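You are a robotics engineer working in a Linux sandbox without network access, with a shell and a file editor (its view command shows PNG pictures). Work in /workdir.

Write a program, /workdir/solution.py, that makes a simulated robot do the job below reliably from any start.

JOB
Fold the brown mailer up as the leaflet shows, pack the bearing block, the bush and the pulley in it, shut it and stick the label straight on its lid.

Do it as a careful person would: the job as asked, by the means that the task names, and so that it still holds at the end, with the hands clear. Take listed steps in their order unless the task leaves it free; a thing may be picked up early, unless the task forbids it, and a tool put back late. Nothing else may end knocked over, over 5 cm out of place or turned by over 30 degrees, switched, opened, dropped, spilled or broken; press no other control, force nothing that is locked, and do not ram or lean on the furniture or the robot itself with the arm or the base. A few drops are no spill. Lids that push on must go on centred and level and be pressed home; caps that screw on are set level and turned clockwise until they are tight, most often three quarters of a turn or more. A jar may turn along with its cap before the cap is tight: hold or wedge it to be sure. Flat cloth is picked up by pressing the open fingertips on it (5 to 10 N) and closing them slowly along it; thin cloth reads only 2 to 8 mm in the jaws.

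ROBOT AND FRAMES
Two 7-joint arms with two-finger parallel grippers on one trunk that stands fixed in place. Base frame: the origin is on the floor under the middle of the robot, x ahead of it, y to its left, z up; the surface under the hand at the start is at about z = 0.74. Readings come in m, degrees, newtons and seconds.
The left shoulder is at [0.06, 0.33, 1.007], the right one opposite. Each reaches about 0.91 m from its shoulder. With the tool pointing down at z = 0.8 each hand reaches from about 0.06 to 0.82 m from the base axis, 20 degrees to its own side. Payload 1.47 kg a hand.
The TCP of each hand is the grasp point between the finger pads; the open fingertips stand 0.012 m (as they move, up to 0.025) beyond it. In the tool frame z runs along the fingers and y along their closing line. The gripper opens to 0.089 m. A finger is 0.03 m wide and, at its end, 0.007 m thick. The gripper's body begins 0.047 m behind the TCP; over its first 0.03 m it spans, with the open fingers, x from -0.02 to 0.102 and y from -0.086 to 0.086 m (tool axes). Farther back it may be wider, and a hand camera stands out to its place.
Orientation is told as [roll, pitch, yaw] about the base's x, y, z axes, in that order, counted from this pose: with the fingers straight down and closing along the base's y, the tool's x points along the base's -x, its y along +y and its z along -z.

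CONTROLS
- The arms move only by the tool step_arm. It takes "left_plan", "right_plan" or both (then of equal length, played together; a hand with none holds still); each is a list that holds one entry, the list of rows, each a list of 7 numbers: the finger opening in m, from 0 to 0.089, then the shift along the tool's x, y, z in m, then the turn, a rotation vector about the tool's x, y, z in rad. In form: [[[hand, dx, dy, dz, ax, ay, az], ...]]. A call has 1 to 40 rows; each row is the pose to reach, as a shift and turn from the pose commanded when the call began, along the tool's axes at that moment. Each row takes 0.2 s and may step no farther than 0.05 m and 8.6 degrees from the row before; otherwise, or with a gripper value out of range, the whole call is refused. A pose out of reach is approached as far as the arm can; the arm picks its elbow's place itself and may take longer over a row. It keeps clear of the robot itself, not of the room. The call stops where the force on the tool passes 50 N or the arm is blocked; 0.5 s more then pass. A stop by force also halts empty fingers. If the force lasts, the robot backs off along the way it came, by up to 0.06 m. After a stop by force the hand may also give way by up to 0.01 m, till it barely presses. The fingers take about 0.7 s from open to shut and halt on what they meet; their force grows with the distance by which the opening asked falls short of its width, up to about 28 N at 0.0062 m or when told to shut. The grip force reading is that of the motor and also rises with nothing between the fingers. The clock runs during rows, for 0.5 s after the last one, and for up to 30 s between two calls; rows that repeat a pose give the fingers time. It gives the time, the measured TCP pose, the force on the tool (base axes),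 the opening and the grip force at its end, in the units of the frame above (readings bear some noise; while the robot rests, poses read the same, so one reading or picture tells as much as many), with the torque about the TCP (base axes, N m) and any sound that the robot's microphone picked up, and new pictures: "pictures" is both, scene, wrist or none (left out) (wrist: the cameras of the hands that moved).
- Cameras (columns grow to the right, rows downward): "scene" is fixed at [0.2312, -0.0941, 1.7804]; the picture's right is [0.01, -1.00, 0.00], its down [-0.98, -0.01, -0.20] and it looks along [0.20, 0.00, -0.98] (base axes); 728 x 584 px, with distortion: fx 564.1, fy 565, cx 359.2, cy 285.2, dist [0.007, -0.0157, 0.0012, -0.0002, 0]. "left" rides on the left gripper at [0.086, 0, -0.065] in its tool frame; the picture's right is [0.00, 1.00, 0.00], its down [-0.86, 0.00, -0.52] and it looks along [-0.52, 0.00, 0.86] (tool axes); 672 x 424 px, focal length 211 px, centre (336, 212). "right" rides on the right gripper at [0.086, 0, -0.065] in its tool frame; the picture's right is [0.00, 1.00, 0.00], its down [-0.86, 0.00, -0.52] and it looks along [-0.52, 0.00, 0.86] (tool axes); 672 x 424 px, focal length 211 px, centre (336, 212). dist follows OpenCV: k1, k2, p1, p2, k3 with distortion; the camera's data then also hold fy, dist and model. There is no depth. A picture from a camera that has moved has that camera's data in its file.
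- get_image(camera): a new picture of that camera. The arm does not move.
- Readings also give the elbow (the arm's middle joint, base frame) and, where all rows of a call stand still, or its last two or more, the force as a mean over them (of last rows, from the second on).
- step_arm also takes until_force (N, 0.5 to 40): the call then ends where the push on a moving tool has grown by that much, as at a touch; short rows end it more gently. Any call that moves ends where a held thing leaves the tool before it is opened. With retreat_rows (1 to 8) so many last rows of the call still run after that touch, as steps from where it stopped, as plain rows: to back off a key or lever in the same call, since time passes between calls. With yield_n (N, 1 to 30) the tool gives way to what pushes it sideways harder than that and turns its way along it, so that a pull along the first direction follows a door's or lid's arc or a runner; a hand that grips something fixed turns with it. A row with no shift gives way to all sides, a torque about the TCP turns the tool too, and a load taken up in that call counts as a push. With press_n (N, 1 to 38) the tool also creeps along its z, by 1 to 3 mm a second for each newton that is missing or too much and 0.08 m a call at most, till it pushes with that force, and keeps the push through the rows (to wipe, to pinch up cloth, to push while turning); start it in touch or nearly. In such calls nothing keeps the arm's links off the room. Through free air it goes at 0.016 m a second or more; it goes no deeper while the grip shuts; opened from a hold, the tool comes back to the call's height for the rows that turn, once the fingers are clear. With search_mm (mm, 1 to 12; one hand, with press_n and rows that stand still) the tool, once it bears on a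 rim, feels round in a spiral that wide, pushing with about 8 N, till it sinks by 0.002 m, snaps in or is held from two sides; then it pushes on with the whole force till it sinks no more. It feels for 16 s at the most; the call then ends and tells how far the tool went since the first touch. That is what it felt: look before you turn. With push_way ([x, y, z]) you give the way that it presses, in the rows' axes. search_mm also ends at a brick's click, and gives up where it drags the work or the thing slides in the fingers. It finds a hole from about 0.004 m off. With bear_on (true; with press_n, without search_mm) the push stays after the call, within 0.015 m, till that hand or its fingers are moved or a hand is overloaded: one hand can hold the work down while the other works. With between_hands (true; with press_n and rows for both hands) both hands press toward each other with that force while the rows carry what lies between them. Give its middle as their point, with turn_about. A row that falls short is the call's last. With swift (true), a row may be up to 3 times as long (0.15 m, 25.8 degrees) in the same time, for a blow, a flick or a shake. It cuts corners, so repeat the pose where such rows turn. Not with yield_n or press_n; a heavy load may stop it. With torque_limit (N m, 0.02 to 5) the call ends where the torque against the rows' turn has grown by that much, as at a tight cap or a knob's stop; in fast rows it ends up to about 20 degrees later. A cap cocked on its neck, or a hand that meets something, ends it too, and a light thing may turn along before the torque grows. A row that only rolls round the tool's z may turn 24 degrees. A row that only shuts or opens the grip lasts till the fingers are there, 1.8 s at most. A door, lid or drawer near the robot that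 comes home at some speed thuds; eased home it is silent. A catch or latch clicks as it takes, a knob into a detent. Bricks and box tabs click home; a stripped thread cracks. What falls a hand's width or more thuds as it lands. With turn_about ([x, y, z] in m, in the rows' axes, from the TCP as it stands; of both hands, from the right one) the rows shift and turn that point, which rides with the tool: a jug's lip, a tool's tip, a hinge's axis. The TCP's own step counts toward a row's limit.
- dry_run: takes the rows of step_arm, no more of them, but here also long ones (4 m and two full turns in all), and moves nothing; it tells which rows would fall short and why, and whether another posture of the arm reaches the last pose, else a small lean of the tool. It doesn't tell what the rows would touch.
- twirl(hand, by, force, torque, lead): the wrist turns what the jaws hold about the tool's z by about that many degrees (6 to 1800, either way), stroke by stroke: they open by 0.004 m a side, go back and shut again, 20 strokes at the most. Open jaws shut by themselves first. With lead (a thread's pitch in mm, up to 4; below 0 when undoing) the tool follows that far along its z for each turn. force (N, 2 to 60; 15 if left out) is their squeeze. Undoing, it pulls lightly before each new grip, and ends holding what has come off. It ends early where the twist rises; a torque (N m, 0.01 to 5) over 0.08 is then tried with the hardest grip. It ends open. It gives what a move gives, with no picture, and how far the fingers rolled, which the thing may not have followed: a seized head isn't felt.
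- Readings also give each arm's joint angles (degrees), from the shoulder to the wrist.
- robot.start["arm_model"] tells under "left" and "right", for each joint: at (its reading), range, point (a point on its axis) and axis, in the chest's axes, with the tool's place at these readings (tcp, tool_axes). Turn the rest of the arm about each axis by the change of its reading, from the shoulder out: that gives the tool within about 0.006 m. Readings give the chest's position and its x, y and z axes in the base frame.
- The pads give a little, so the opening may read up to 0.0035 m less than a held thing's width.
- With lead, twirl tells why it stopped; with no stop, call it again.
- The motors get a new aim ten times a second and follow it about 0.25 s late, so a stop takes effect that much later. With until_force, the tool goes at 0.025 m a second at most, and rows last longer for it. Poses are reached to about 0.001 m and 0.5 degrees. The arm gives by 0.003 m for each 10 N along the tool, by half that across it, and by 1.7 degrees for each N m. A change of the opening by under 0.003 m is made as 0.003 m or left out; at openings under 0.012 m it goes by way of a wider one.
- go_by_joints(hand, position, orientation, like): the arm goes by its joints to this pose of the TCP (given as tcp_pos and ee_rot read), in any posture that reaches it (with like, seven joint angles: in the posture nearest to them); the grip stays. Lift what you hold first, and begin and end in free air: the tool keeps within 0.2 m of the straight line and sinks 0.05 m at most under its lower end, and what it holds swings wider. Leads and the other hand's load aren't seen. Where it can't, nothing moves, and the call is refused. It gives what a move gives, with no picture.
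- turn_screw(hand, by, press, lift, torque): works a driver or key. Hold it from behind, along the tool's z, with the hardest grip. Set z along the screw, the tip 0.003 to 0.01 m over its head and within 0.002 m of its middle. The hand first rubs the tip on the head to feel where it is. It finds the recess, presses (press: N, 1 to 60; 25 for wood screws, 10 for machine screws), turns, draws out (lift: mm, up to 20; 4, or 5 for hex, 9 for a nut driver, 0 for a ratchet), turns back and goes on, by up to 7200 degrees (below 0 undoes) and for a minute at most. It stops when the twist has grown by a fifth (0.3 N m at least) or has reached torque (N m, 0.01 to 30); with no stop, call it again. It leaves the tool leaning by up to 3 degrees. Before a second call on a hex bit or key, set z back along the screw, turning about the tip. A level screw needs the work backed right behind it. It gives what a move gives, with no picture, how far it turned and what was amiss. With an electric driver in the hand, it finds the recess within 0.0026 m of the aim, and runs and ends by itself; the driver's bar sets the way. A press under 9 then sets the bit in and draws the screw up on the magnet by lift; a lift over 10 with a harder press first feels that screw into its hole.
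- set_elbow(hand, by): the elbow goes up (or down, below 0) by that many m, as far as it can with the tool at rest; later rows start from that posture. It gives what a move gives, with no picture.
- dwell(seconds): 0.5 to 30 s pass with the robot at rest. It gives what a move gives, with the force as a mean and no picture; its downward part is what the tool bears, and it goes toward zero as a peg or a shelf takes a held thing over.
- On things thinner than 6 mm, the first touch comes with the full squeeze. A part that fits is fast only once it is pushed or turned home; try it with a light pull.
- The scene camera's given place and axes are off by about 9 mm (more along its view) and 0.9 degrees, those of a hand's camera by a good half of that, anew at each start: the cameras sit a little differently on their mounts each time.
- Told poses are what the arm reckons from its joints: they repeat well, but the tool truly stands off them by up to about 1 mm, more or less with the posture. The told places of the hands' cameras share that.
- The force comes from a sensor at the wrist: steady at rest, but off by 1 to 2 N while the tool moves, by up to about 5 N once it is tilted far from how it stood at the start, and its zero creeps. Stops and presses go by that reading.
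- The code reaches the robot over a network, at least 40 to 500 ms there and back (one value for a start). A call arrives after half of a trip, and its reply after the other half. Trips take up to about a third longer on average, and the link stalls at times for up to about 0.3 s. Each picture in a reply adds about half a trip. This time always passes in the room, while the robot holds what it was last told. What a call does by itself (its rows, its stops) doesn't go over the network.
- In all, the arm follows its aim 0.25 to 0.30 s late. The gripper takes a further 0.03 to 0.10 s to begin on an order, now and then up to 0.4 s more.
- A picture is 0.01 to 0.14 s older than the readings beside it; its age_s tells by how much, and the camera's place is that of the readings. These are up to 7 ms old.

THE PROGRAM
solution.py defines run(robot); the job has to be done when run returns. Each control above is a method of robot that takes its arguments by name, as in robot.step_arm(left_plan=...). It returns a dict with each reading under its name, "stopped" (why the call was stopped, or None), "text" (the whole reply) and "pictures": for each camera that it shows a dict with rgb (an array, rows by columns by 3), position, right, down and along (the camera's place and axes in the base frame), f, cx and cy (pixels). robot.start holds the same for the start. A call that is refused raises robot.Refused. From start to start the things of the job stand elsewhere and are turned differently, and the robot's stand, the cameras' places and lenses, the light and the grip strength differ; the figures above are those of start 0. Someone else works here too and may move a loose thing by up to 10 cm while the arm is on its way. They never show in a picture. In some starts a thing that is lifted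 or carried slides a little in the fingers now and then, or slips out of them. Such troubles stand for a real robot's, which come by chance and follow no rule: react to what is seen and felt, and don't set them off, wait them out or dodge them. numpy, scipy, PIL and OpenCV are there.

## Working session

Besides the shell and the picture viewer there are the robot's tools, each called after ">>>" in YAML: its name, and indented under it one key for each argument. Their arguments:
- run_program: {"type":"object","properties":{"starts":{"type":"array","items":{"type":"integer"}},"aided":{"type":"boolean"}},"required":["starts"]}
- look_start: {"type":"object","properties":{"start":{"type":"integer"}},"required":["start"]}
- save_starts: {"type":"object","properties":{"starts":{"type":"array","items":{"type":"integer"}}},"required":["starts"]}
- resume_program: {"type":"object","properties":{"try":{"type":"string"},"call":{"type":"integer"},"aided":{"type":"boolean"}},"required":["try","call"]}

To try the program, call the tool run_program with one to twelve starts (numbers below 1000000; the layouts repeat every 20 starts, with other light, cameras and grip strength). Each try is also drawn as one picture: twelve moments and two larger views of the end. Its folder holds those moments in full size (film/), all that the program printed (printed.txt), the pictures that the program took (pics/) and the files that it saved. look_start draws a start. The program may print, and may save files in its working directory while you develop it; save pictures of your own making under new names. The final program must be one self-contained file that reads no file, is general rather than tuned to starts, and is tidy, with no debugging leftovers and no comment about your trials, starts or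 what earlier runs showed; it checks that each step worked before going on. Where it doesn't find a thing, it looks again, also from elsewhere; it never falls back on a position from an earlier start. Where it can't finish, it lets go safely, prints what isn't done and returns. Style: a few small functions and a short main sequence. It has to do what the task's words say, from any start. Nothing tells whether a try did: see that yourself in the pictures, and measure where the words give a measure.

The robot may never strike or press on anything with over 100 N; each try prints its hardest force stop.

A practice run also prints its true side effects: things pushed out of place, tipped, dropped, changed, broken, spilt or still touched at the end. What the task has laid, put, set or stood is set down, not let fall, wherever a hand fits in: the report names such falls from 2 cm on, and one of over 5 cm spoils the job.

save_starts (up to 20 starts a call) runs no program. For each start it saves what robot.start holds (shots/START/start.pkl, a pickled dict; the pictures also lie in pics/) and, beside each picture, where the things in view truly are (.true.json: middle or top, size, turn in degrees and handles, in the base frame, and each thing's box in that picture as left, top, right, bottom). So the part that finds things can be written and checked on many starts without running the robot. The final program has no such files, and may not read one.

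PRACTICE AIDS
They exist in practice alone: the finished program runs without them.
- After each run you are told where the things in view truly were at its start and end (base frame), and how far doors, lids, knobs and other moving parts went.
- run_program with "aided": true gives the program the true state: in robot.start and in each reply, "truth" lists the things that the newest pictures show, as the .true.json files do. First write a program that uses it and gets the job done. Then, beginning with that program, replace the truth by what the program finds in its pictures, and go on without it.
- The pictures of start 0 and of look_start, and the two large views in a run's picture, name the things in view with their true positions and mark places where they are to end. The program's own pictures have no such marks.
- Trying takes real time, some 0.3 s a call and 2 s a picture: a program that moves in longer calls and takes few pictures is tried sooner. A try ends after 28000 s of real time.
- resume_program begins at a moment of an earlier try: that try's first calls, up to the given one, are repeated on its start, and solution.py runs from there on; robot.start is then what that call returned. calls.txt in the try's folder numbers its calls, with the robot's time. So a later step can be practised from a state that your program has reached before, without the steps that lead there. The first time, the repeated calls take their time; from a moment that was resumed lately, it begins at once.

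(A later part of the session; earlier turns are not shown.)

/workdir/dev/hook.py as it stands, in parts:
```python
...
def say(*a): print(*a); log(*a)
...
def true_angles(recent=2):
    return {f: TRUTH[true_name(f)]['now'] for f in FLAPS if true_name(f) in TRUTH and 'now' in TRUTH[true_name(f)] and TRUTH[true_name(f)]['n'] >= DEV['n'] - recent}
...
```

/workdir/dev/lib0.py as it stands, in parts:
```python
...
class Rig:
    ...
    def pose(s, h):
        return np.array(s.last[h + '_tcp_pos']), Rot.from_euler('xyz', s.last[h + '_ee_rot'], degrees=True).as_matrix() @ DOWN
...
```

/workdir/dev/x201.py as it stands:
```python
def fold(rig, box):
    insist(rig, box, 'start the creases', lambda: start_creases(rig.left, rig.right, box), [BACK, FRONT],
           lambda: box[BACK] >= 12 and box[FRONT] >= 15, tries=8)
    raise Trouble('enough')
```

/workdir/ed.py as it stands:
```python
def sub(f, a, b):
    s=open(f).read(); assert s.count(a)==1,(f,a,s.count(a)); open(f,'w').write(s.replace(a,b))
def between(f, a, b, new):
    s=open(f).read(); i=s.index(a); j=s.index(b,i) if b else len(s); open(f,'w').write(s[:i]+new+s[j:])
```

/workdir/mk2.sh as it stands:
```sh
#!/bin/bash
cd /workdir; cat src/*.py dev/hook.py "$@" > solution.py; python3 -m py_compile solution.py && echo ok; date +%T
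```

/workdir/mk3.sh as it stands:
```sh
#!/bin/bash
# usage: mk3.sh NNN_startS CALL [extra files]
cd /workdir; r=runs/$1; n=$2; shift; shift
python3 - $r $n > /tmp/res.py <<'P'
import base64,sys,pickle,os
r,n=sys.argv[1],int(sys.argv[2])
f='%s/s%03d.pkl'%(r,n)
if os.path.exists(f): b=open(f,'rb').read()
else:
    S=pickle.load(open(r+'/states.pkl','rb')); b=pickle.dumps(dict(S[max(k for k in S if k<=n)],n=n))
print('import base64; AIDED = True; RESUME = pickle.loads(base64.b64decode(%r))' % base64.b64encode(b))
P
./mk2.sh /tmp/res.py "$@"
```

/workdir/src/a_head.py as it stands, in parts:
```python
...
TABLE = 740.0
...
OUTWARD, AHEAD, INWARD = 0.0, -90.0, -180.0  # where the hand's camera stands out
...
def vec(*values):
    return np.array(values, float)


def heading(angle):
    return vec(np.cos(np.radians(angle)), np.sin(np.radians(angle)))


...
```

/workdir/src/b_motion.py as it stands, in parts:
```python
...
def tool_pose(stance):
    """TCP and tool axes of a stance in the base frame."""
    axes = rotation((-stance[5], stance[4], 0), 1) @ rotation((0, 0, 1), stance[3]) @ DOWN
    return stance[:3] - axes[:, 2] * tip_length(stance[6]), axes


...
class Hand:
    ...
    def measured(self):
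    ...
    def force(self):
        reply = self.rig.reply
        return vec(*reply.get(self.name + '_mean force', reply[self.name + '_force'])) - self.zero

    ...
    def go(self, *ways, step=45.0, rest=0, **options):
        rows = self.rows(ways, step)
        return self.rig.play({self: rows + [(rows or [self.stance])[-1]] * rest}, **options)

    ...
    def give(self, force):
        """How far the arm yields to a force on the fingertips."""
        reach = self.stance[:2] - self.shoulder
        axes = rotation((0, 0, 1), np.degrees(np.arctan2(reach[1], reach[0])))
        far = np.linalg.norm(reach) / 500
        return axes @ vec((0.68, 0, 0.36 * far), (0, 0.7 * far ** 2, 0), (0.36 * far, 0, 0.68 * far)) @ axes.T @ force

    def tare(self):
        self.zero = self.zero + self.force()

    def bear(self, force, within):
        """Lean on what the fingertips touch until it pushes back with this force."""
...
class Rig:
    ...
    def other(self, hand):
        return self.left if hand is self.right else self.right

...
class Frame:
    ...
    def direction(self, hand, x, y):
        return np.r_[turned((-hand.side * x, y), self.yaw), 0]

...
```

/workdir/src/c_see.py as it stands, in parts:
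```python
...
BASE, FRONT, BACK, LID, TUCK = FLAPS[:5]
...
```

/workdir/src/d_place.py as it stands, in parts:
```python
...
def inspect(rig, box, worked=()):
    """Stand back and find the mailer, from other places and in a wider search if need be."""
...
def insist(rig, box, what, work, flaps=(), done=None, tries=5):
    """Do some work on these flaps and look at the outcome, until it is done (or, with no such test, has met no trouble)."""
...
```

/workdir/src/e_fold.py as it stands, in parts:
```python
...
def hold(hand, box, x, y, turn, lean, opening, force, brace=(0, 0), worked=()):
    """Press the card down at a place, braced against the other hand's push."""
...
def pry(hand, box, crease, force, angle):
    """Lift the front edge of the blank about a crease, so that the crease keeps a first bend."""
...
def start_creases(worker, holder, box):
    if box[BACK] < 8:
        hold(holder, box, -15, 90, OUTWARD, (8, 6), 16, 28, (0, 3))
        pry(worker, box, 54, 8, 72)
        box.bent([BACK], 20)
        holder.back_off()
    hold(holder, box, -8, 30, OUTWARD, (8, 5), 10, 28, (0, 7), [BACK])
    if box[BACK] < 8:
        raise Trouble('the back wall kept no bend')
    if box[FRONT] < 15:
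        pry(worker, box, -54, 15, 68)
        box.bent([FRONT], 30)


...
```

```bash
cd /workdir && awk '/===== start the creases/,0' runs/126_start50/log.txt | grep -v 'stand_back\|pry<start' | cut -c1-150 | sed -n 1,80p
```

```text
===== start the creases 54
55 t=112 hold<start_creases r tip [-15.1  90.3] 18.2 err [-0.1  0.3  0.6] F [-0.1 -0.1] -0.1 op 16.0 q3 13 q7 140 
56 t=113 hold<start_creases r tip [-15.  90.] 6.9 err [ 0.  -0.   0.8] F [0.  0.5] 0.4 op 16.0 q3 12 q7 140 
57 t=116 bear<hold r tip [-15.2  94.1] 3.8 err [-6.9 -0.7 14.5] F [-1.2  7.7] 25.3 op 17.3 q3 12 q7 141 
58 t=117 bear<hold r tip [-15.1  94.4] 3.4 err [-6.9 -3.9 16.6] F [-0.6  4.9] 27.5 op 17.6 q3 11 q7 142 
59 t=117 LOOK confirm<hold [0.62]  at [470.   -8.   89.4] tilt 0 err [0.3 0.5 0. ] 
61 t=121 lever<pry l tip [  31.9 -130.5] 9.9 err [-0.1  0.5  0.6] F [-0.2 -0.2] -0.4 op 0.0 q3 -13 q7 112 
62 t=123 lever<pry l tip [  32.6 -123.4] -0.3 err [0.6 0.6 0.4] F [ 0.4 -0.5] 0.1 op 0.0 q3 -13 q7 112 
63 t=124 bear<lever l tip [  32.4 -122.8] -0.6 err [ 0.8 -5.2  4.5] F [ 0.2 -6.1] 2.2 op 0.0 q3 -13 q7 112 
64 t=125 bear<lever l tip [  32.4 -122.8] -0.6 err [ 1.  -6.4  4.9] F [ 0.7 -7.2] 2.9 op 0.0 q3 -13 q7 112 
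65 t=126 bear<lever l tip [  32.4 -122.5] -0.6 err [ 0.8 -6.2  4.5] F [-1.  -8.9] 0.7 op 0.0 q3 -13 q7 112 
66 t=128 bear<lever l tip [  32.4 -122.5] -0.6 err [ 1.3 -6.1  4.8] F [ 0.6 -7.5] 2.6 op 0.0 q3 -13 q7 112 
67 t=130 lever<pry l tip [33.8 -4.3] 161.6 err [ 0.2 -4.7  8.6] F [ 1.8 -4.3] 10.4 op 0.0 q3 -16 q7 124 
68 t=131 lever<pry l tip [ 31.9 -23.4] 172.4 err [-0.1  0.5  0.5] F [-0.   0.4] 0.5 op 0.0 q3 -16 q7 122 
70 t=136 back_off<start_creases r tip [  0.4 105.3] 100.6 err [0.4 0.4 0.6] F [0.5 0.1] 0.3 op 19.2 q3 15 q7 134 
71 t=139 hold<start_creases r tip [-7.5 30. ] 17.3 err [ 0.5 -0.   0.1] F [0.3 0.1] 0.1 op 9.9 q3 10 q7 131 
72 t=140 hold<start_creases r tip [-7.5 29.9] 6.0 err [ 0.5 -0.1  0.3] F [-0.1  0.3] 0.6 op 9.9 q3 10 q7 131 
73 t=142 bear<hold r tip [-7.7 31.2] 4.4 err [-6.3 -1.5 15.7] F [-0.8  7.5] 26.0 op 11.2 q3 10 q7 130 
74 t=142 LOOK confirm<hold [0.62]  at [472.   -8.   89.4] tilt 0 err [-0.   1.1  0. ] bw=24/22
76 t=147 lever<pry l tip [  32.1 -130.5] 10.0 err [0.1 0.5 0.7] F [-0.1  0.5] 0.0 op 0.0 q3 -16 q7 111 
77 t=149 lever<pry l tip [  31.7 -124. ] -0.7 err [-0.3  0.  -0. ] F [0.1 0.5] 0.1 op 0.0 q3 -15 q7 111 
78 t=151 bear<lever l tip [  32.  -122.2] -0.6 err [  2.1 -10.8   7.5] F [  1.  -14.1] 2.7 op 0.0 q3 -16 q7 111 
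79 t=152 lever<pry l tip [  34.7 -118.7] 6.6 err [0. 0. 0.] F [0.6 0.1] -0.0 op 0.0 q3 -16 q7 111 stopped in row 5 (right hand): the force on the tool
85 t=158 LOOK inspect<fold [0.65, 0.64]  at [466.   -8.   91.1] tilt 0 err [-0.2  0.4 -0.1] bw=23/23
86 t=162 hold<start_creases r tip [-7.8 30.6] 17.3 err [0.2 0.6 0.2] F [ 0.  -0.2] -0.2 op 9.6 q3 10 q7 128 
87 t=163 hold<start_creases r tip [-7.9 30. ] 5.8 err [0.1 0.  0.2] F [ 0.6 -0.2] 1.2 op 9.6 q3 10 q7 128 
88 t=165 bear<hold r tip [-7.8 31.6] 4.3 err [-6.5 -0.8 15. ] F [-0.9  7.4] 26.6 op 10.9 q3 10 q7 128 
89 t=165 LOOK confirm<hold [0.55]  at [467.   -8.   91.1] tilt 0 err [ 0.6  1.2 -0.3] bw=26/23
91 t=169 lever<pry l tip [  30.8 -131.1] 10.4 err [-1.2 -0.1  1.1] F [-0.4 -0.5] -0.8 op 0.0 q3 -17 q7 111 
92 t=171 lever<pry l tip [  31.3 -123.8] 1.0 err [-0.7  0.2  1.7] F [0.4 0.6] 0.1 op 0.0 q3 -17 q7 111 
93 t=172 bear<lever l tip [  29.7 -118.1] 2.0 err [-0.6 -6.8 10.1] F [ 1.8 -4.4] 10.5 op 0.0 q3 -17 q7 112 
94 t=174 bear<lever l tip [  27.9 -111.9] 2.1 err [-0.5 -5.2  7.4] F [ 2.3 -3.5] 7.9 op 0.0 q3 -18 q7 112 
99 t=179 LOOK inspect<fold [0.63, 0.65]  at [467.   -8.   91.1] tilt 0 err [-0.5  1.  -0. ] bw=24/25
100 t=183 hold<start_creases r tip [-7.7 30.6] 16.7 err [ 0.3  0.6 -0.4] F [-0.6 -0.3] -0.4 op 10.2 q3 10 q7 128 
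101 t=184 hold<start_creases r tip [-7.9 30. ] 5.7 err [ 0.1 -0.   0.1] F [0.3 0.3] 1.1 op 10.2 q3 10 q7 128 
102 t=187 bear<hold r tip [-7.8 31.8] 4.4 err [-6.3 -1.  15.2] F [-0.9  7.4] 25.9 op 10.2 q3 9 q7 128 
103 t=187 LOOK confirm<hold [0.61]  at [468.   -8.   91.1] tilt 0 err [ 0.   1.  -0.3] bw=25/23
105 t=191 lever<pry l tip [  31.  -130.8] 10.8 err [-1.   0.2  1.5] F [-0.4 -0.4] -0.8 op 0.0 q3 -19 q7 111 
106 t=192 lever<pry l tip [  31.5 -124.4] 0.6 err [-0.5 -0.4  1.3] F [ 0.3 -0.2] 0.4 op 0.0 q3 -19 q7 111 
107 t=194 bear<lever l tip [  29.6 -117.9] 1.8 err [-0.7 -5.8  9.3] F [ 1.1 -4.1] 8.9 op 0.0 q3 -19 q7 111 
108 t=196 bear<lever l tip [  27.9 -111.8] 2.1 err [-0.2 -5.4  8.1] F [ 1.6 -3.8] 8.2 op 0.0 q3 -19 q7 112 
113 t=202 LOOK inspect<fold [0.66, 0.67]  at [468.   -9.   91.1] tilt 0 err [ 0.3  1.3 -0. ] bw=24/24
114 t=205 hold<start_creases r tip [-7.9 29.8] 16.9 err [ 0.1 -0.2 -0.2] F [-0.2  0. ] -0.3 op 9.6 q3 10 q7 128 
115 t=206 hold<start_creases r tip [-8.  30.1] 5.8 err [0.  0.1 0.2] F [ 0. -0.] 0.5 op 9.6 q3 9 q7 128 
116 t=208 bear<hold r tip [-7.9 31.8] 4.4 err [-6.4 -0.9 15.5] F [-0.9  7.6] 26.3 op 10.9 q3 9 q7 128 
117 t=208 LOOK confirm<hold [0.64]  at [468.   -9.   91.1] tilt 0 err [ 0.8  0.9 -0.4] bw=26/23
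119 t=214 lever<pry l tip [  30.6 -130.9] 10.8 err [-1.4  0.1  1.5] F [-0.2 -0.3] 0.1 op 0.0 q3 -20 q7 110 
120 t=216 lever<pry l tip [  30.8 -123.7] 0.2 err [-1.2  0.3  0.9] F [-0.1  0.3] 0.8 op 0.0 q3 -20 q7 110 
121 t=218 bear<lever l tip [  28.9 -117.8] 2.0 err [-0.7 -6.   9.3] F [ 1.4 -3.5] 8.3 op 0.0 q3 -20 q7 110 
122 t=219 bear<lever l tip [  27.3 -111.1] 2.2 err [-0.5 -5.6  8.7] F [ 1.7 -4.1] 8.8 op 0.0 q3 -20 q7 111 
128 t=227 LOOK inspect<fold [0.66, 0.64]  at [468.   -9.   91.1] tilt 0 err [0.3 0.6 0. ] bw=24/25
129 t=231 hold<start_creases r tip [-7.9 30.2] 17.6 err [0.1 0.2 0.4] F [-0.3 -0.4] -0.4 op 10.2 q3 10 q7 128 
130 t=232 hold<start_creases r tip [-8.1 30.1] 6.0 err [-0.1  0.1  0.3] F [-0.1  0.4] 1.0 op 10.2 q3 10 q7 128 
131 t=234 bear<hold r tip [-8.1 31.7] 4.4 err [-6.3 -1.2 15.3] F [-0.2  7.9] 26.4 op 10.2 q3 10 q7 128 
132 t=234 LOOK confirm<hold [0.56]  at [469.   -9.   91.1] tilt 0 err [ 1.1  1.1 -0.3] bw=27/24
134 t=238 lever<pry l tip [  31.7 -131.2] 9.6 err [-0.3 -0.2  0.3] F [-0.5 -0.2] -0.1 op 0.0 q3 -20 q7 110 
135 t=240 lever<pry l tip [  32.2 -124.2] -0.8 err [ 0.2 -0.2 -0.1] F [ 0.3 -0.1] 1.0 op 0.0 q3 -19 q7 110 
136 t=242 bear<lever l tip [  32.1 -122. ] -0.5 err [ 2.1 -9.8  6.5] F [  0.8 -12.2] 3.2 op 0.0 q3 -20 q7 110 
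137 t=243 bear<lever l tip [  32.3 -121.8] -0.5 err [  2.3 -11.1   6.6] F [  0.3 -14.5] 2.9 op 0.0 q3 -20 q7 110 
138 t=246 lever<pry l tip [ 34.8 -83.9] 55.0 err [  0.2 -10.5  11.6] F [  0.7 -10.1] 12.2 op 0.0 q3 -22 q7 114 
139 t=247 lever<pry l tip [  32.2 -102.2] 67.0 err [ 0.2  0.4 -0.7] F [0.2 0.8] 0.6 op 0.0 q3 -22 q7 112 
144 t=253 LOOK inspect<fold [0.63, 0.53]  at [466.   -8.   92.3] tilt 0 err [-0.3  0.3  0. ] fw=26/28 bw=24/24
145 t=255 back_off<let_go l tip [199.  -30.9] 169.6 err [0. 0. 0.] F [-0.1  0.1] 0.0 op 89.0 q3 -28 q7 108 
146 t=256 let_go<run l tip [198.6 -31.4] 199.6 err [-0.4 -0.5 -0.4] F [-0.4  0.8] -0.2 op 89.0 q3 -27 q7 109 
147 t=257 back_off<let_go r tip [200.3 -14.2] 170.4 err [-0.  0.  0.] F [0.1 0.1] -0.0 op 88.3 q3 -0 q7 106 
148 t=258 let_go<run r tip [200.5 -13.1] 199.5 err [ 0.2  1.1 -0.5] F [-0.   0.1] -0.3 op 88.3 q3 -0 q7 106 
steps intplac@31 thecrea@54 end@148
label [-425.3   51. ] yaw -8 [0.815, 0.816]
```

```bash
cd /workdir && cat > dev/x202.py <<'E'
def lever2(hand, box, stance, outward, force, lifts, follow=1.0, step=49):
    def push(lift):
        return force * (heading(lift)[0] * box.direction(hand, *outward) + vec(0, 0, heading(lift)[1]))
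    hand.go(stance(0, 7, 30), stance(0, 7, 10), rest=2)
    hand.tare()
    hand.go((stance(0, 7, -1.5), 6), (stance(0, 0, -1.5), 2.5))
    f0 = hand.force()[2]
    hand.bear(push(0) + vec(0, 0, 1.8), 0.12 * force + 0.4)
    offset = hand.stance[:3] - stance(0, 0, 0)[:3] + hand.give(push(0))
    hand.go(*[stance(lift, 0, 0) + np.r_[offset - hand.give(push(follow * lift)), 0, 0, 0, 0] for lift in lifts], step=step)
    out = ('%.1f' % f0, hand.force().round(0), hand.rig.other(hand).force().round(0), 'z %.1f' % (hand.measured()[2] - TABLE))
    hand.go(stance(lifts[-1], 4, 4), stance(lifts[-1], 18, 10))
    return out
def dry(hand, goal):
    tcp, axes = tool_pose(hand.stance)
    rows = hand.rows([goal], 10)
    plan = [[[row[6] / 1000, *(axes.T @ (pose[0] - tcp) / 1000), *Rotation.from_matrix(axes.T @ pose[1]).as_rotvec()] for row, pose in ((row, tool_pose(row)) for row in rows)]]
    return len(rows), hand.rig.robot.dry_run(**{hand.name + '_plan': np.array(plan).tolist()})['text'][:160]
def experiment(rig, box, parts, label, edge):
    hand, holder = rig.left, rig.right
    def stance(lift, out, up):
        reach, z = 63 * heading(lift)
        return box.stance(hand, 32, -54 - reach - 7 - out, z + up - 0.7, OUTWARD)
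    for rep in range(4):
        for y, lean, op in ((30, 5, 10), (5, 12, 10), (22, 0, 30), (30, -3, 10)):
            inspect(rig, box, [BACK, FRONT])
            name = str((y, lean, op))
            try:
                hold(holder, box, -8, y, OUTWARD, (8, lean), op, 28, (0, 7), [BACK])
                hand.go(box.stance(hand, 120, -130, 130, OUTWARD))
                r = lever2(hand, box, stance, (0, -1), 15, (9.7, 15))
                say(name, 'fw %.0f' % true_angles().get(FRONT, -99), *r)
                if rep < 2: say('   ', hand.stance[:3] - stance(130, 0, 0)[:3], dry(hand, stance(130, 0, 0)))
            except Trouble as t:
                say(name, str(t)[:70])
E
./mk3.sh 126_start50 70 dev/x202.py
```

```text
ok
19:39:34
```

>>> resume_program:
  try: "126_start50"
  call: 70
  aided: true

```text
start 50: the program ran to its end; ended at 526 s after 273 calls; force stops 7, the hardest at 50 N; side effects: ship box is still touched; picture: runs/127_start50/film.png
truly, at the start (base frame, m): brown mailer middle [0.51, -0.021, 0.741], turned -50.0 degrees; bearing block middle [0.502, 0.297, 0.748], turned 163.0 degrees; brown mailer inside top [0.513, -0.019, 0.743], turned -50.0 degrees; bush middle [0.575, 0.398, 0.748], turned 177.0 degrees; pulley middle [0.629, 0.259, 0.748], turned 34.0 degrees; label middle [0.432, -0.435, 0.815], turned -96.0 degrees; brown mailer front wall middle [0.444, -0.075, 0.741], turned to 0.0 degrees (shut 90.0, open 0.0); brown mailer right front ear middle [0.521, -0.166, 0.741], turned to -0.0 degrees (shut 90.0, open 0.0); brown mailer right outer wall middle [0.593, -0.121, 0.741], turned to -0.0 degrees (shut 90.0, open 0.0); brown mailer left front ear middle [0.369, 0.017, 0.741], turned to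 -0.0 degrees (shut 90.0, open 0.0); brown mailer right wall top middle [0.615, -0.148, 0.741], turned to 0.0 degrees (shut 90.0, open 0.0); brown mailer right inner wall middle [0.637, -0.174, 0.741], turned to 0.0 degrees (shut 90.0, open 0.0); brown mailer left inner wall middle [0.383, 0.132, 0.741], turned to 0.0 degrees (shut 90.0, open 0.0); brown mailer left outer wall middle [0.427, 0.079, 0.741], turned to -0.0 degrees (shut 90.0, open 0.0); brown mailer back wall middle [0.576, 0.034, 0.741], turned to -0.0 degrees (shut 90.0, open 0.0); brown mailer left wall top middle [0.405, 0.106, 0.741], turned to 0.0 degrees (shut 90.0, open 0.0)
truly, at the end (base frame, m): brown mailer middle [0.448, -0.009, 0.741], turned 103.0 degrees; bearing block middle [0.397, 0.34, 0.748], turned -180.0 degrees; brown mailer inside top [0.444, -0.01, 0.743], turned 103.0 degrees; bush middle [0.575, 0.398, 0.748], turned 177.0 degrees; pulley middle [0.474, 0.43, 0.748], turned 34.0 degrees; brown mailer back wall middle [0.367, -0.029, 0.754], turned to 22.6 degrees (shut 90.0, open 0.0); brown mailer front wall middle [0.53, 0.011, 0.741], turned to -0.0 degrees (shut 90.0, open 0.0); brown mailer right front ear middle [0.502, 0.126, 0.742], turned to 0.7 degrees (shut 90.0, open 0.0); brown mailer right back ear middle [0.34, 0.087, 0.753], turned to 0.4 degrees (shut 90.0, open 0.0); brown mailer right outer wall middle [0.417, 0.117, 0.742], turned to 0.2 degrees (shut 90.0, open 0.0); brown mailer lid middle [0.291, -0.047, 0.785], turned to -0.7 degrees (shut 90.0, open 0.0); brown mailer left back ear middle [0.396, -0.144, 0.753], turned to 0.1 degrees (shut 90.0, open 0.0); brown mailer left outer wall middle [0.478, -0.136, 0.742], turned to 0.4 degrees (shut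 90.0, open 0.0); brown mailer right wall top middle [0.409, 0.151, 0.742], turned to -0.0 degrees (shut 90.0, open 0.0); brown mailer left front ear middle [0.557, -0.105, 0.742], turned to 0.6 degrees (shut 90.0, open 0.0); brown mailer right lid wing middle [0.265, 0.061, 0.785], turned to 0.3 degrees (shut 90.0, open 0.0)
truly, parts that move: brown mailer front wall turns from 90 (shut) to 0 (open) degrees: 0 at the start, -0.1 to 11.5 on the way, -0 at the end; brown mailer right front ear turns from 90 (shut) to 0 (open) degrees: -0 at the start, -0.1 to 0.8 on the way, 0.7 at the end; brown mailer right outer wall turns from 90 (shut) to 0 (open) degrees: -0 at the start, -0 to 2.7 on the way, 0.2 at the end; brown mailer left front ear turns from 90 (shut) to 0 (open) degrees: -0 at the start, -0 to 0.6 on the way, 0.6 at the end; brown mailer right wall top turns from 90 (shut) to 0 (open) degrees: 0 at the start, 0 to 0.3 on the way, -0 at the end; brown mailer right inner wall turns from 90 (shut) to 0 (open) degrees: 0 at the start, -0.1 to 0 on the way, -0.1 at the end; brown mailer left inner wall turns from 90 (shut) to 0 (open) degrees: 0 at the start, -0.3 to 0 on the way, -0.2 at the end; brown mailer left outer wall turns from 90 (shut) to 0 (open) degrees: -0 at the start, -0.8 to 3 on the way, 0.4 at the end
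osture reaches the last pose from ')
(30, 5, 10) fw -0 1.4 [13.  0. -0.] [-9. -0. 28.] z 9.4
    [119.2   6.3 -22. ] (13, 'every row is in reach')
(5, 12, 10) the arm was stopped: stopped in row 2 (right hand): the force on the t
173 t=282 LOOK inspect<experiment [0.35, 0.49] BAD at [452. -11.  95.] tilt 24 err [-0.2 -3.1  0.1] fw=4/67 bw=25/1
(22, 0, 30) fw -0 1.3 [14.  3.  0.] [-8. -0. 29.] z 10.6
    [118.9  10.3 -22. ] (13, 'left hand would fall short: row 13 (row 13: the arm would meet the other arm; short by 0.01 m and 0.0 degrees; no clear posture reaches the last pose from here;')
191 t=307 LOOK inspect<experiment [0.47, 0.46] BAD at [450.  -11.   95.6] tilt 23 err [ 1.  -3.3  0.5] fw=8/67 bw=20/1
(30, -3, 10) fw 0 3.4 [-0.  0.  0.] [-6. -1. 27.] z 7.6
    [118.7  12.2 -22. ] (13, 'left hand would fall short: row 12, 13 (row 12: the arm would meet the other arm; short by 0.01 m and 0.0 degrees; no clear posture reaches the last pose from h')
(30, 5, 10) the arm was stopped: stopped in row 2 (right hand): the force on the t
(5, 12, 10) the arm was stopped: stopped in row 2 (right hand): the force on the t
243 t=381 LOOK inspect<experiment [0.47, 0.59] BAD at [448.  -10.   98.1] tilt 23 err [-0.5 -3.3  0.4] bw=25/1
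(22, 0, 30) fw -0 2.8 [-0.  0.  0.] [-6. -0. 28.] z 8.0
261 t=406 LOOK inspect<experiment [0.31, 0.41] BAD at [446.  -10.   98.9] tilt 23 err [-0.1 -2.8  0.6] fw=12/-0 bw=20/1
266 t=414 LOOK confirm<hold [0.4] BAD at [451.  -10.   99.2] tilt 0 err [ 3.3  1.1 -0.4] fw=12/0 bw=36/23
(30, -3, 10) the arm was stopped: stopped in row 2 (right hand): the force on the t
278 t=430 LOOK inspect<experiment [0.33, 0.45] BAD at [446. -10. 100.] tilt 23 err [ 0.3 -2.6  0.4] fw=12/0 bw=20/1
282 t=436 LOOK confirm<hold [0.42] BAD at [451.   -9.   99.8] tilt 0 err [3.2 1.4 0.1] fw=12/0 bw=36/23
(30, 5, 10) fw -0 3.3 [14.  3. -1.] [-10.  -2.  28.] z 11.7
295 t=454 LOOK inspect<experiment [0.39, 0.34] BAD at [445.  -10.  100.6] tilt 23 err [ 0.7 -3.3  0.5] fw=8/-0 bw=20/1
(5, 12, 10) the arm was stopped: stopped in row 2 (right hand): the force on the t
313 t=480 LOOK inspect<experiment [0.39, 0.39] BAD at [445.  -10.  101.8] tilt 23 err [ 0.  -3.4  0.4] fw=8/-0 bw=20/1
(22, 0, 30) fw -0 2.0 [-0.  0.  0.] [-6.  1. 28.] z 8.3
330 t=505 LOOK inspect<experiment [0.34, 0.4] BAD at [444.  -10.  102.6] tilt 23 err [ 0.2 -3.1  0.5] fw=8/-0 bw=20/1
(30, -3, 10) fw -0 3.5 [15.  4.  0.] [-7. -2. 28.] z 11.8
steps  end@343
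label [-411.   112.9] yaw -19 [0.815, 0.816]
```

```bash
cd /workdir && python3 - <<'E'
s=open('dev/x202.py').read()
s=s[:s.index('def dry')]+'''
def experiment(rig, box, parts, label, edge):
    global say
    loud, say = say, log
    hand, holder = rig.left, rig.right
    def stance(lift, out, up):
        reach, z = 63 * heading(lift)
        return box.stance(hand, 32, -54 - reach - 7 - out, z + up - 0.7, OUTWARD)
    R = {}
    for rep in range(5):
        for name, lifts, brace, push, x in (('slow', np.arange(2, 16.1, 2), 7, 15, -8), ('mid', (2, 5.5, 9.7, 16), 7, 15, -8), ('brace', (2, 5.5, 9.7, 16), 10, 15, -8), ('weak', (2, 5.5, 9.7, 16), 7, 12, -8), ('x', (2, 5.5, 9.7, 16), 7, 15, -30)):
            inspect(rig, box, [BACK])
            try:
                hold(holder, box, x, 30, OUTWARD, (8, 5), 10, 28, (0, brace), [BACK])
                hand.go(box.stance(hand, 120, -130, 130, OUTWARD))
                r = lever2(hand, box, stance, (0, -1), push, lifts)
                R.setdefault(name, []).append('%.0f/%.0f/%s' % (r[1][0], r[2][0], r[3][2:]))
            except Trouble as t:
                R.setdefault(name, []).append(str(t)[20:52])
    for k, v in R.items(): loud(k, v)
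'''
open('dev/x203.py','w').write(s)
E
./mk3.sh 126_start50 70 dev/x203.py
```

```text
ok
19:49:51
```

>>> resume_program:
  try: "126_start50"
  call: 70
  aided: true

```text
start 50: the program ran to its end; ended at 733 s after 410 calls; force stops 1, the hardest at 50 N; side effects: ship box is still touched; picture: runs/128_start50/film.png
truly, at the start (base frame, m): brown mailer middle [0.51, -0.021, 0.741], turned -50.0 degrees; bearing block middle [0.502, 0.297, 0.748], turned 163.0 degrees; brown mailer inside top [0.513, -0.019, 0.743], turned -50.0 degrees; bush middle [0.575, 0.398, 0.748], turned 177.0 degrees; pulley middle [0.629, 0.259, 0.748], turned 34.0 degrees; label middle [0.432, -0.435, 0.815], turned -96.0 degrees; brown mailer front wall middle [0.444, -0.075, 0.741], turned to 0.0 degrees (shut 90.0, open 0.0); brown mailer right front ear middle [0.521, -0.166, 0.741], turned to -0.0 degrees (shut 90.0, open 0.0); brown mailer right outer wall middle [0.593, -0.121, 0.741], turned to -0.0 degrees (shut 90.0, open 0.0); brown mailer left front ear middle [0.369, 0.017, 0.741], turned to -0.0 degrees (shut 90.0, open 0.0); brown mailer right wall top middle [0.615, -0.148, 0.741], turned to 0.0 degrees (shut 90.0, open 0.0); brown mailer right inner wall middle [0.637, -0.174, 0.741], turned to 0.0 degrees (shut 90.0, open 0.0); brown mailer left inner wall middle [0.383, 0.132, 0.741], turned to 0.0 degrees (shut 90.0, open 0.0); brown mailer left outer wall middle [0.427, 0.079, 0.741], turned to -0.0 degrees (shut 90.0, open 0.0); brown mailer back wall middle [0.576, 0.034, 0.741], turned to -0.0 degrees (shut 90.0, open 0.0); brown mailer left wall top middle [0.405, 0.106, 0.741], turned to 0.0 degrees (shut 90.0, open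 0.0)
truly, at the end (base frame, m): brown mailer middle [0.447, -0.009, 0.741], turned 108.0 degrees; bearing block middle [0.397, 0.34, 0.748], turned -180.0 degrees; brown mailer inside top [0.443, -0.011, 0.743], turned 108.0 degrees; bush middle [0.575, 0.398, 0.748], turned 177.0 degrees; pulley middle [0.474, 0.43, 0.748], turned 34.0 degrees; brown mailer back wall middle [0.368, -0.035, 0.754], turned to 23.4 degrees (shut 90.0, open 0.0); brown mailer front wall middle [0.528, 0.017, 0.742], turned to -0.0 degrees (shut 90.0, open 0.0); brown mailer right back ear middle [0.332, 0.078, 0.754], turned to 0.3 degrees (shut 90.0, open 0.0); brown mailer right outer wall middle [0.406, 0.114, 0.742], turned to 0.1 degrees (shut 90.0, open 0.0); brown mailer right front ear middle [0.49, 0.13, 0.742], turned to 0.0 degrees (shut 90.0, open 0.0); brown mailer lid middle [0.295, -0.059, 0.787], turned to -0.5 degrees (shut 90.0, open 0.0); brown mailer right wall top middle [0.395, 0.147, 0.742], turned to 0.1 degrees (shut 90.0, open 0.0); brown mailer right lid wing middle [0.26, 0.045, 0.787], turned to 0.3 degrees (shut 90.0, open 0.0); brown mailer left outer wall middle [0.488, -0.133, 0.742], turned to 0.2 degrees (shut 90.0, open 0.0); brown mailer left front ear middle [0.564, -0.096, 0.742], turned to 0.0 degrees (shut 90.0, open 0.0); brown mailer right inner wall middle [0.385, 0.18, 0.742], turned to -0.0 degrees (shut 90.0, open 0.0)
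truly, parts that move: brown mailer front wall turns from 90 (shut) to 0 (open) degrees: 0 at the start, 0 to 13.5 on the way, -0 at the end; brown mailer right front ear turns from 90 (shut) to 0 (open) degrees: -0 at the start, -0 to 0.1 on the way, 0 at the end; brown mailer right outer wall turns from 90 (shut) to 0 (open) degrees: -0 at the start, -0 to 1.2 on the way, 0.1 at the end; brown mailer left front ear turns from 90 (shut) to 0 (open) degrees: -0 at the start, -0 to -0 on the way, 0 at the end; brown mailer right wall top turns from 90 (shut) to 0 (open) degrees: 0 at the start, 0 to 0.3 on the way, 0.1 at the end; brown mailer right inner wall turns from 90 (shut) to 0 (open) degrees: 0 at the start, 0 to 0 on the way, -0 at the end; brown mailer left inner wall turns from 90 (shut) to 0 (open) degrees: 0 at the start, -0.1 to 0 on the way, -0.1 at the end; brown mailer left outer wall turns from 90 (shut) to 0 (open) degrees: -0 at the start, -0 to 1.2 on the way, 0.2 at the end
slow ['15/-8/11.7', '15/-8/11.3', '-0/-8/8.4', '14/-8/11.3', '14/-10/12.6']
mid [' stopped in row 3 (right hand): ', '16/-9/12.8', '-0/-10/9.0', '15/-10/12.3', '13/-8/12.2']
brace ['-1/-8/8.4', '15/-10/10.9', '0/-9/8.4', '14/-9/12.0', '14/-9/12.9']
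weak ['13/-9/12.4', '11/-8/12.4', '13/-9/12.3', '13/-10/12.8', '13/-9/12.8']
x ['15/-8/12.3', '16/-9/12.9', '16/-9/12.6', '16/-9/14.0', '15/-9/13.4']
```

```bash
cd /workdir && python3 - <<'E'
from ed import *
sub('src/e_fold.py', "z + up - 0.7, OUTWARD)", "z + up - 1.8, OUTWARD)")
sub('src/e_fold.py', "hold(holder, box, -8, 30,", "hold(holder, box, -28, 30,")
sub('src/e_fold.py', "pry(worker, box, -54, 15, 68)", "pry(worker, box, -54, 14, 68)")
E
cat > dev/x204.py <<'E'
def experiment(rig, box, parts, label, edge):
    insist(rig, box, 'start the creases', lambda: start_creases(rig.left, rig.right, box), [BACK, FRONT],
           lambda: box[BACK] >= 12 and box[FRONT] >= 15, tries=8)
E
./mk2.sh dev/x201.py
```

```text
ok
20:01:14
```

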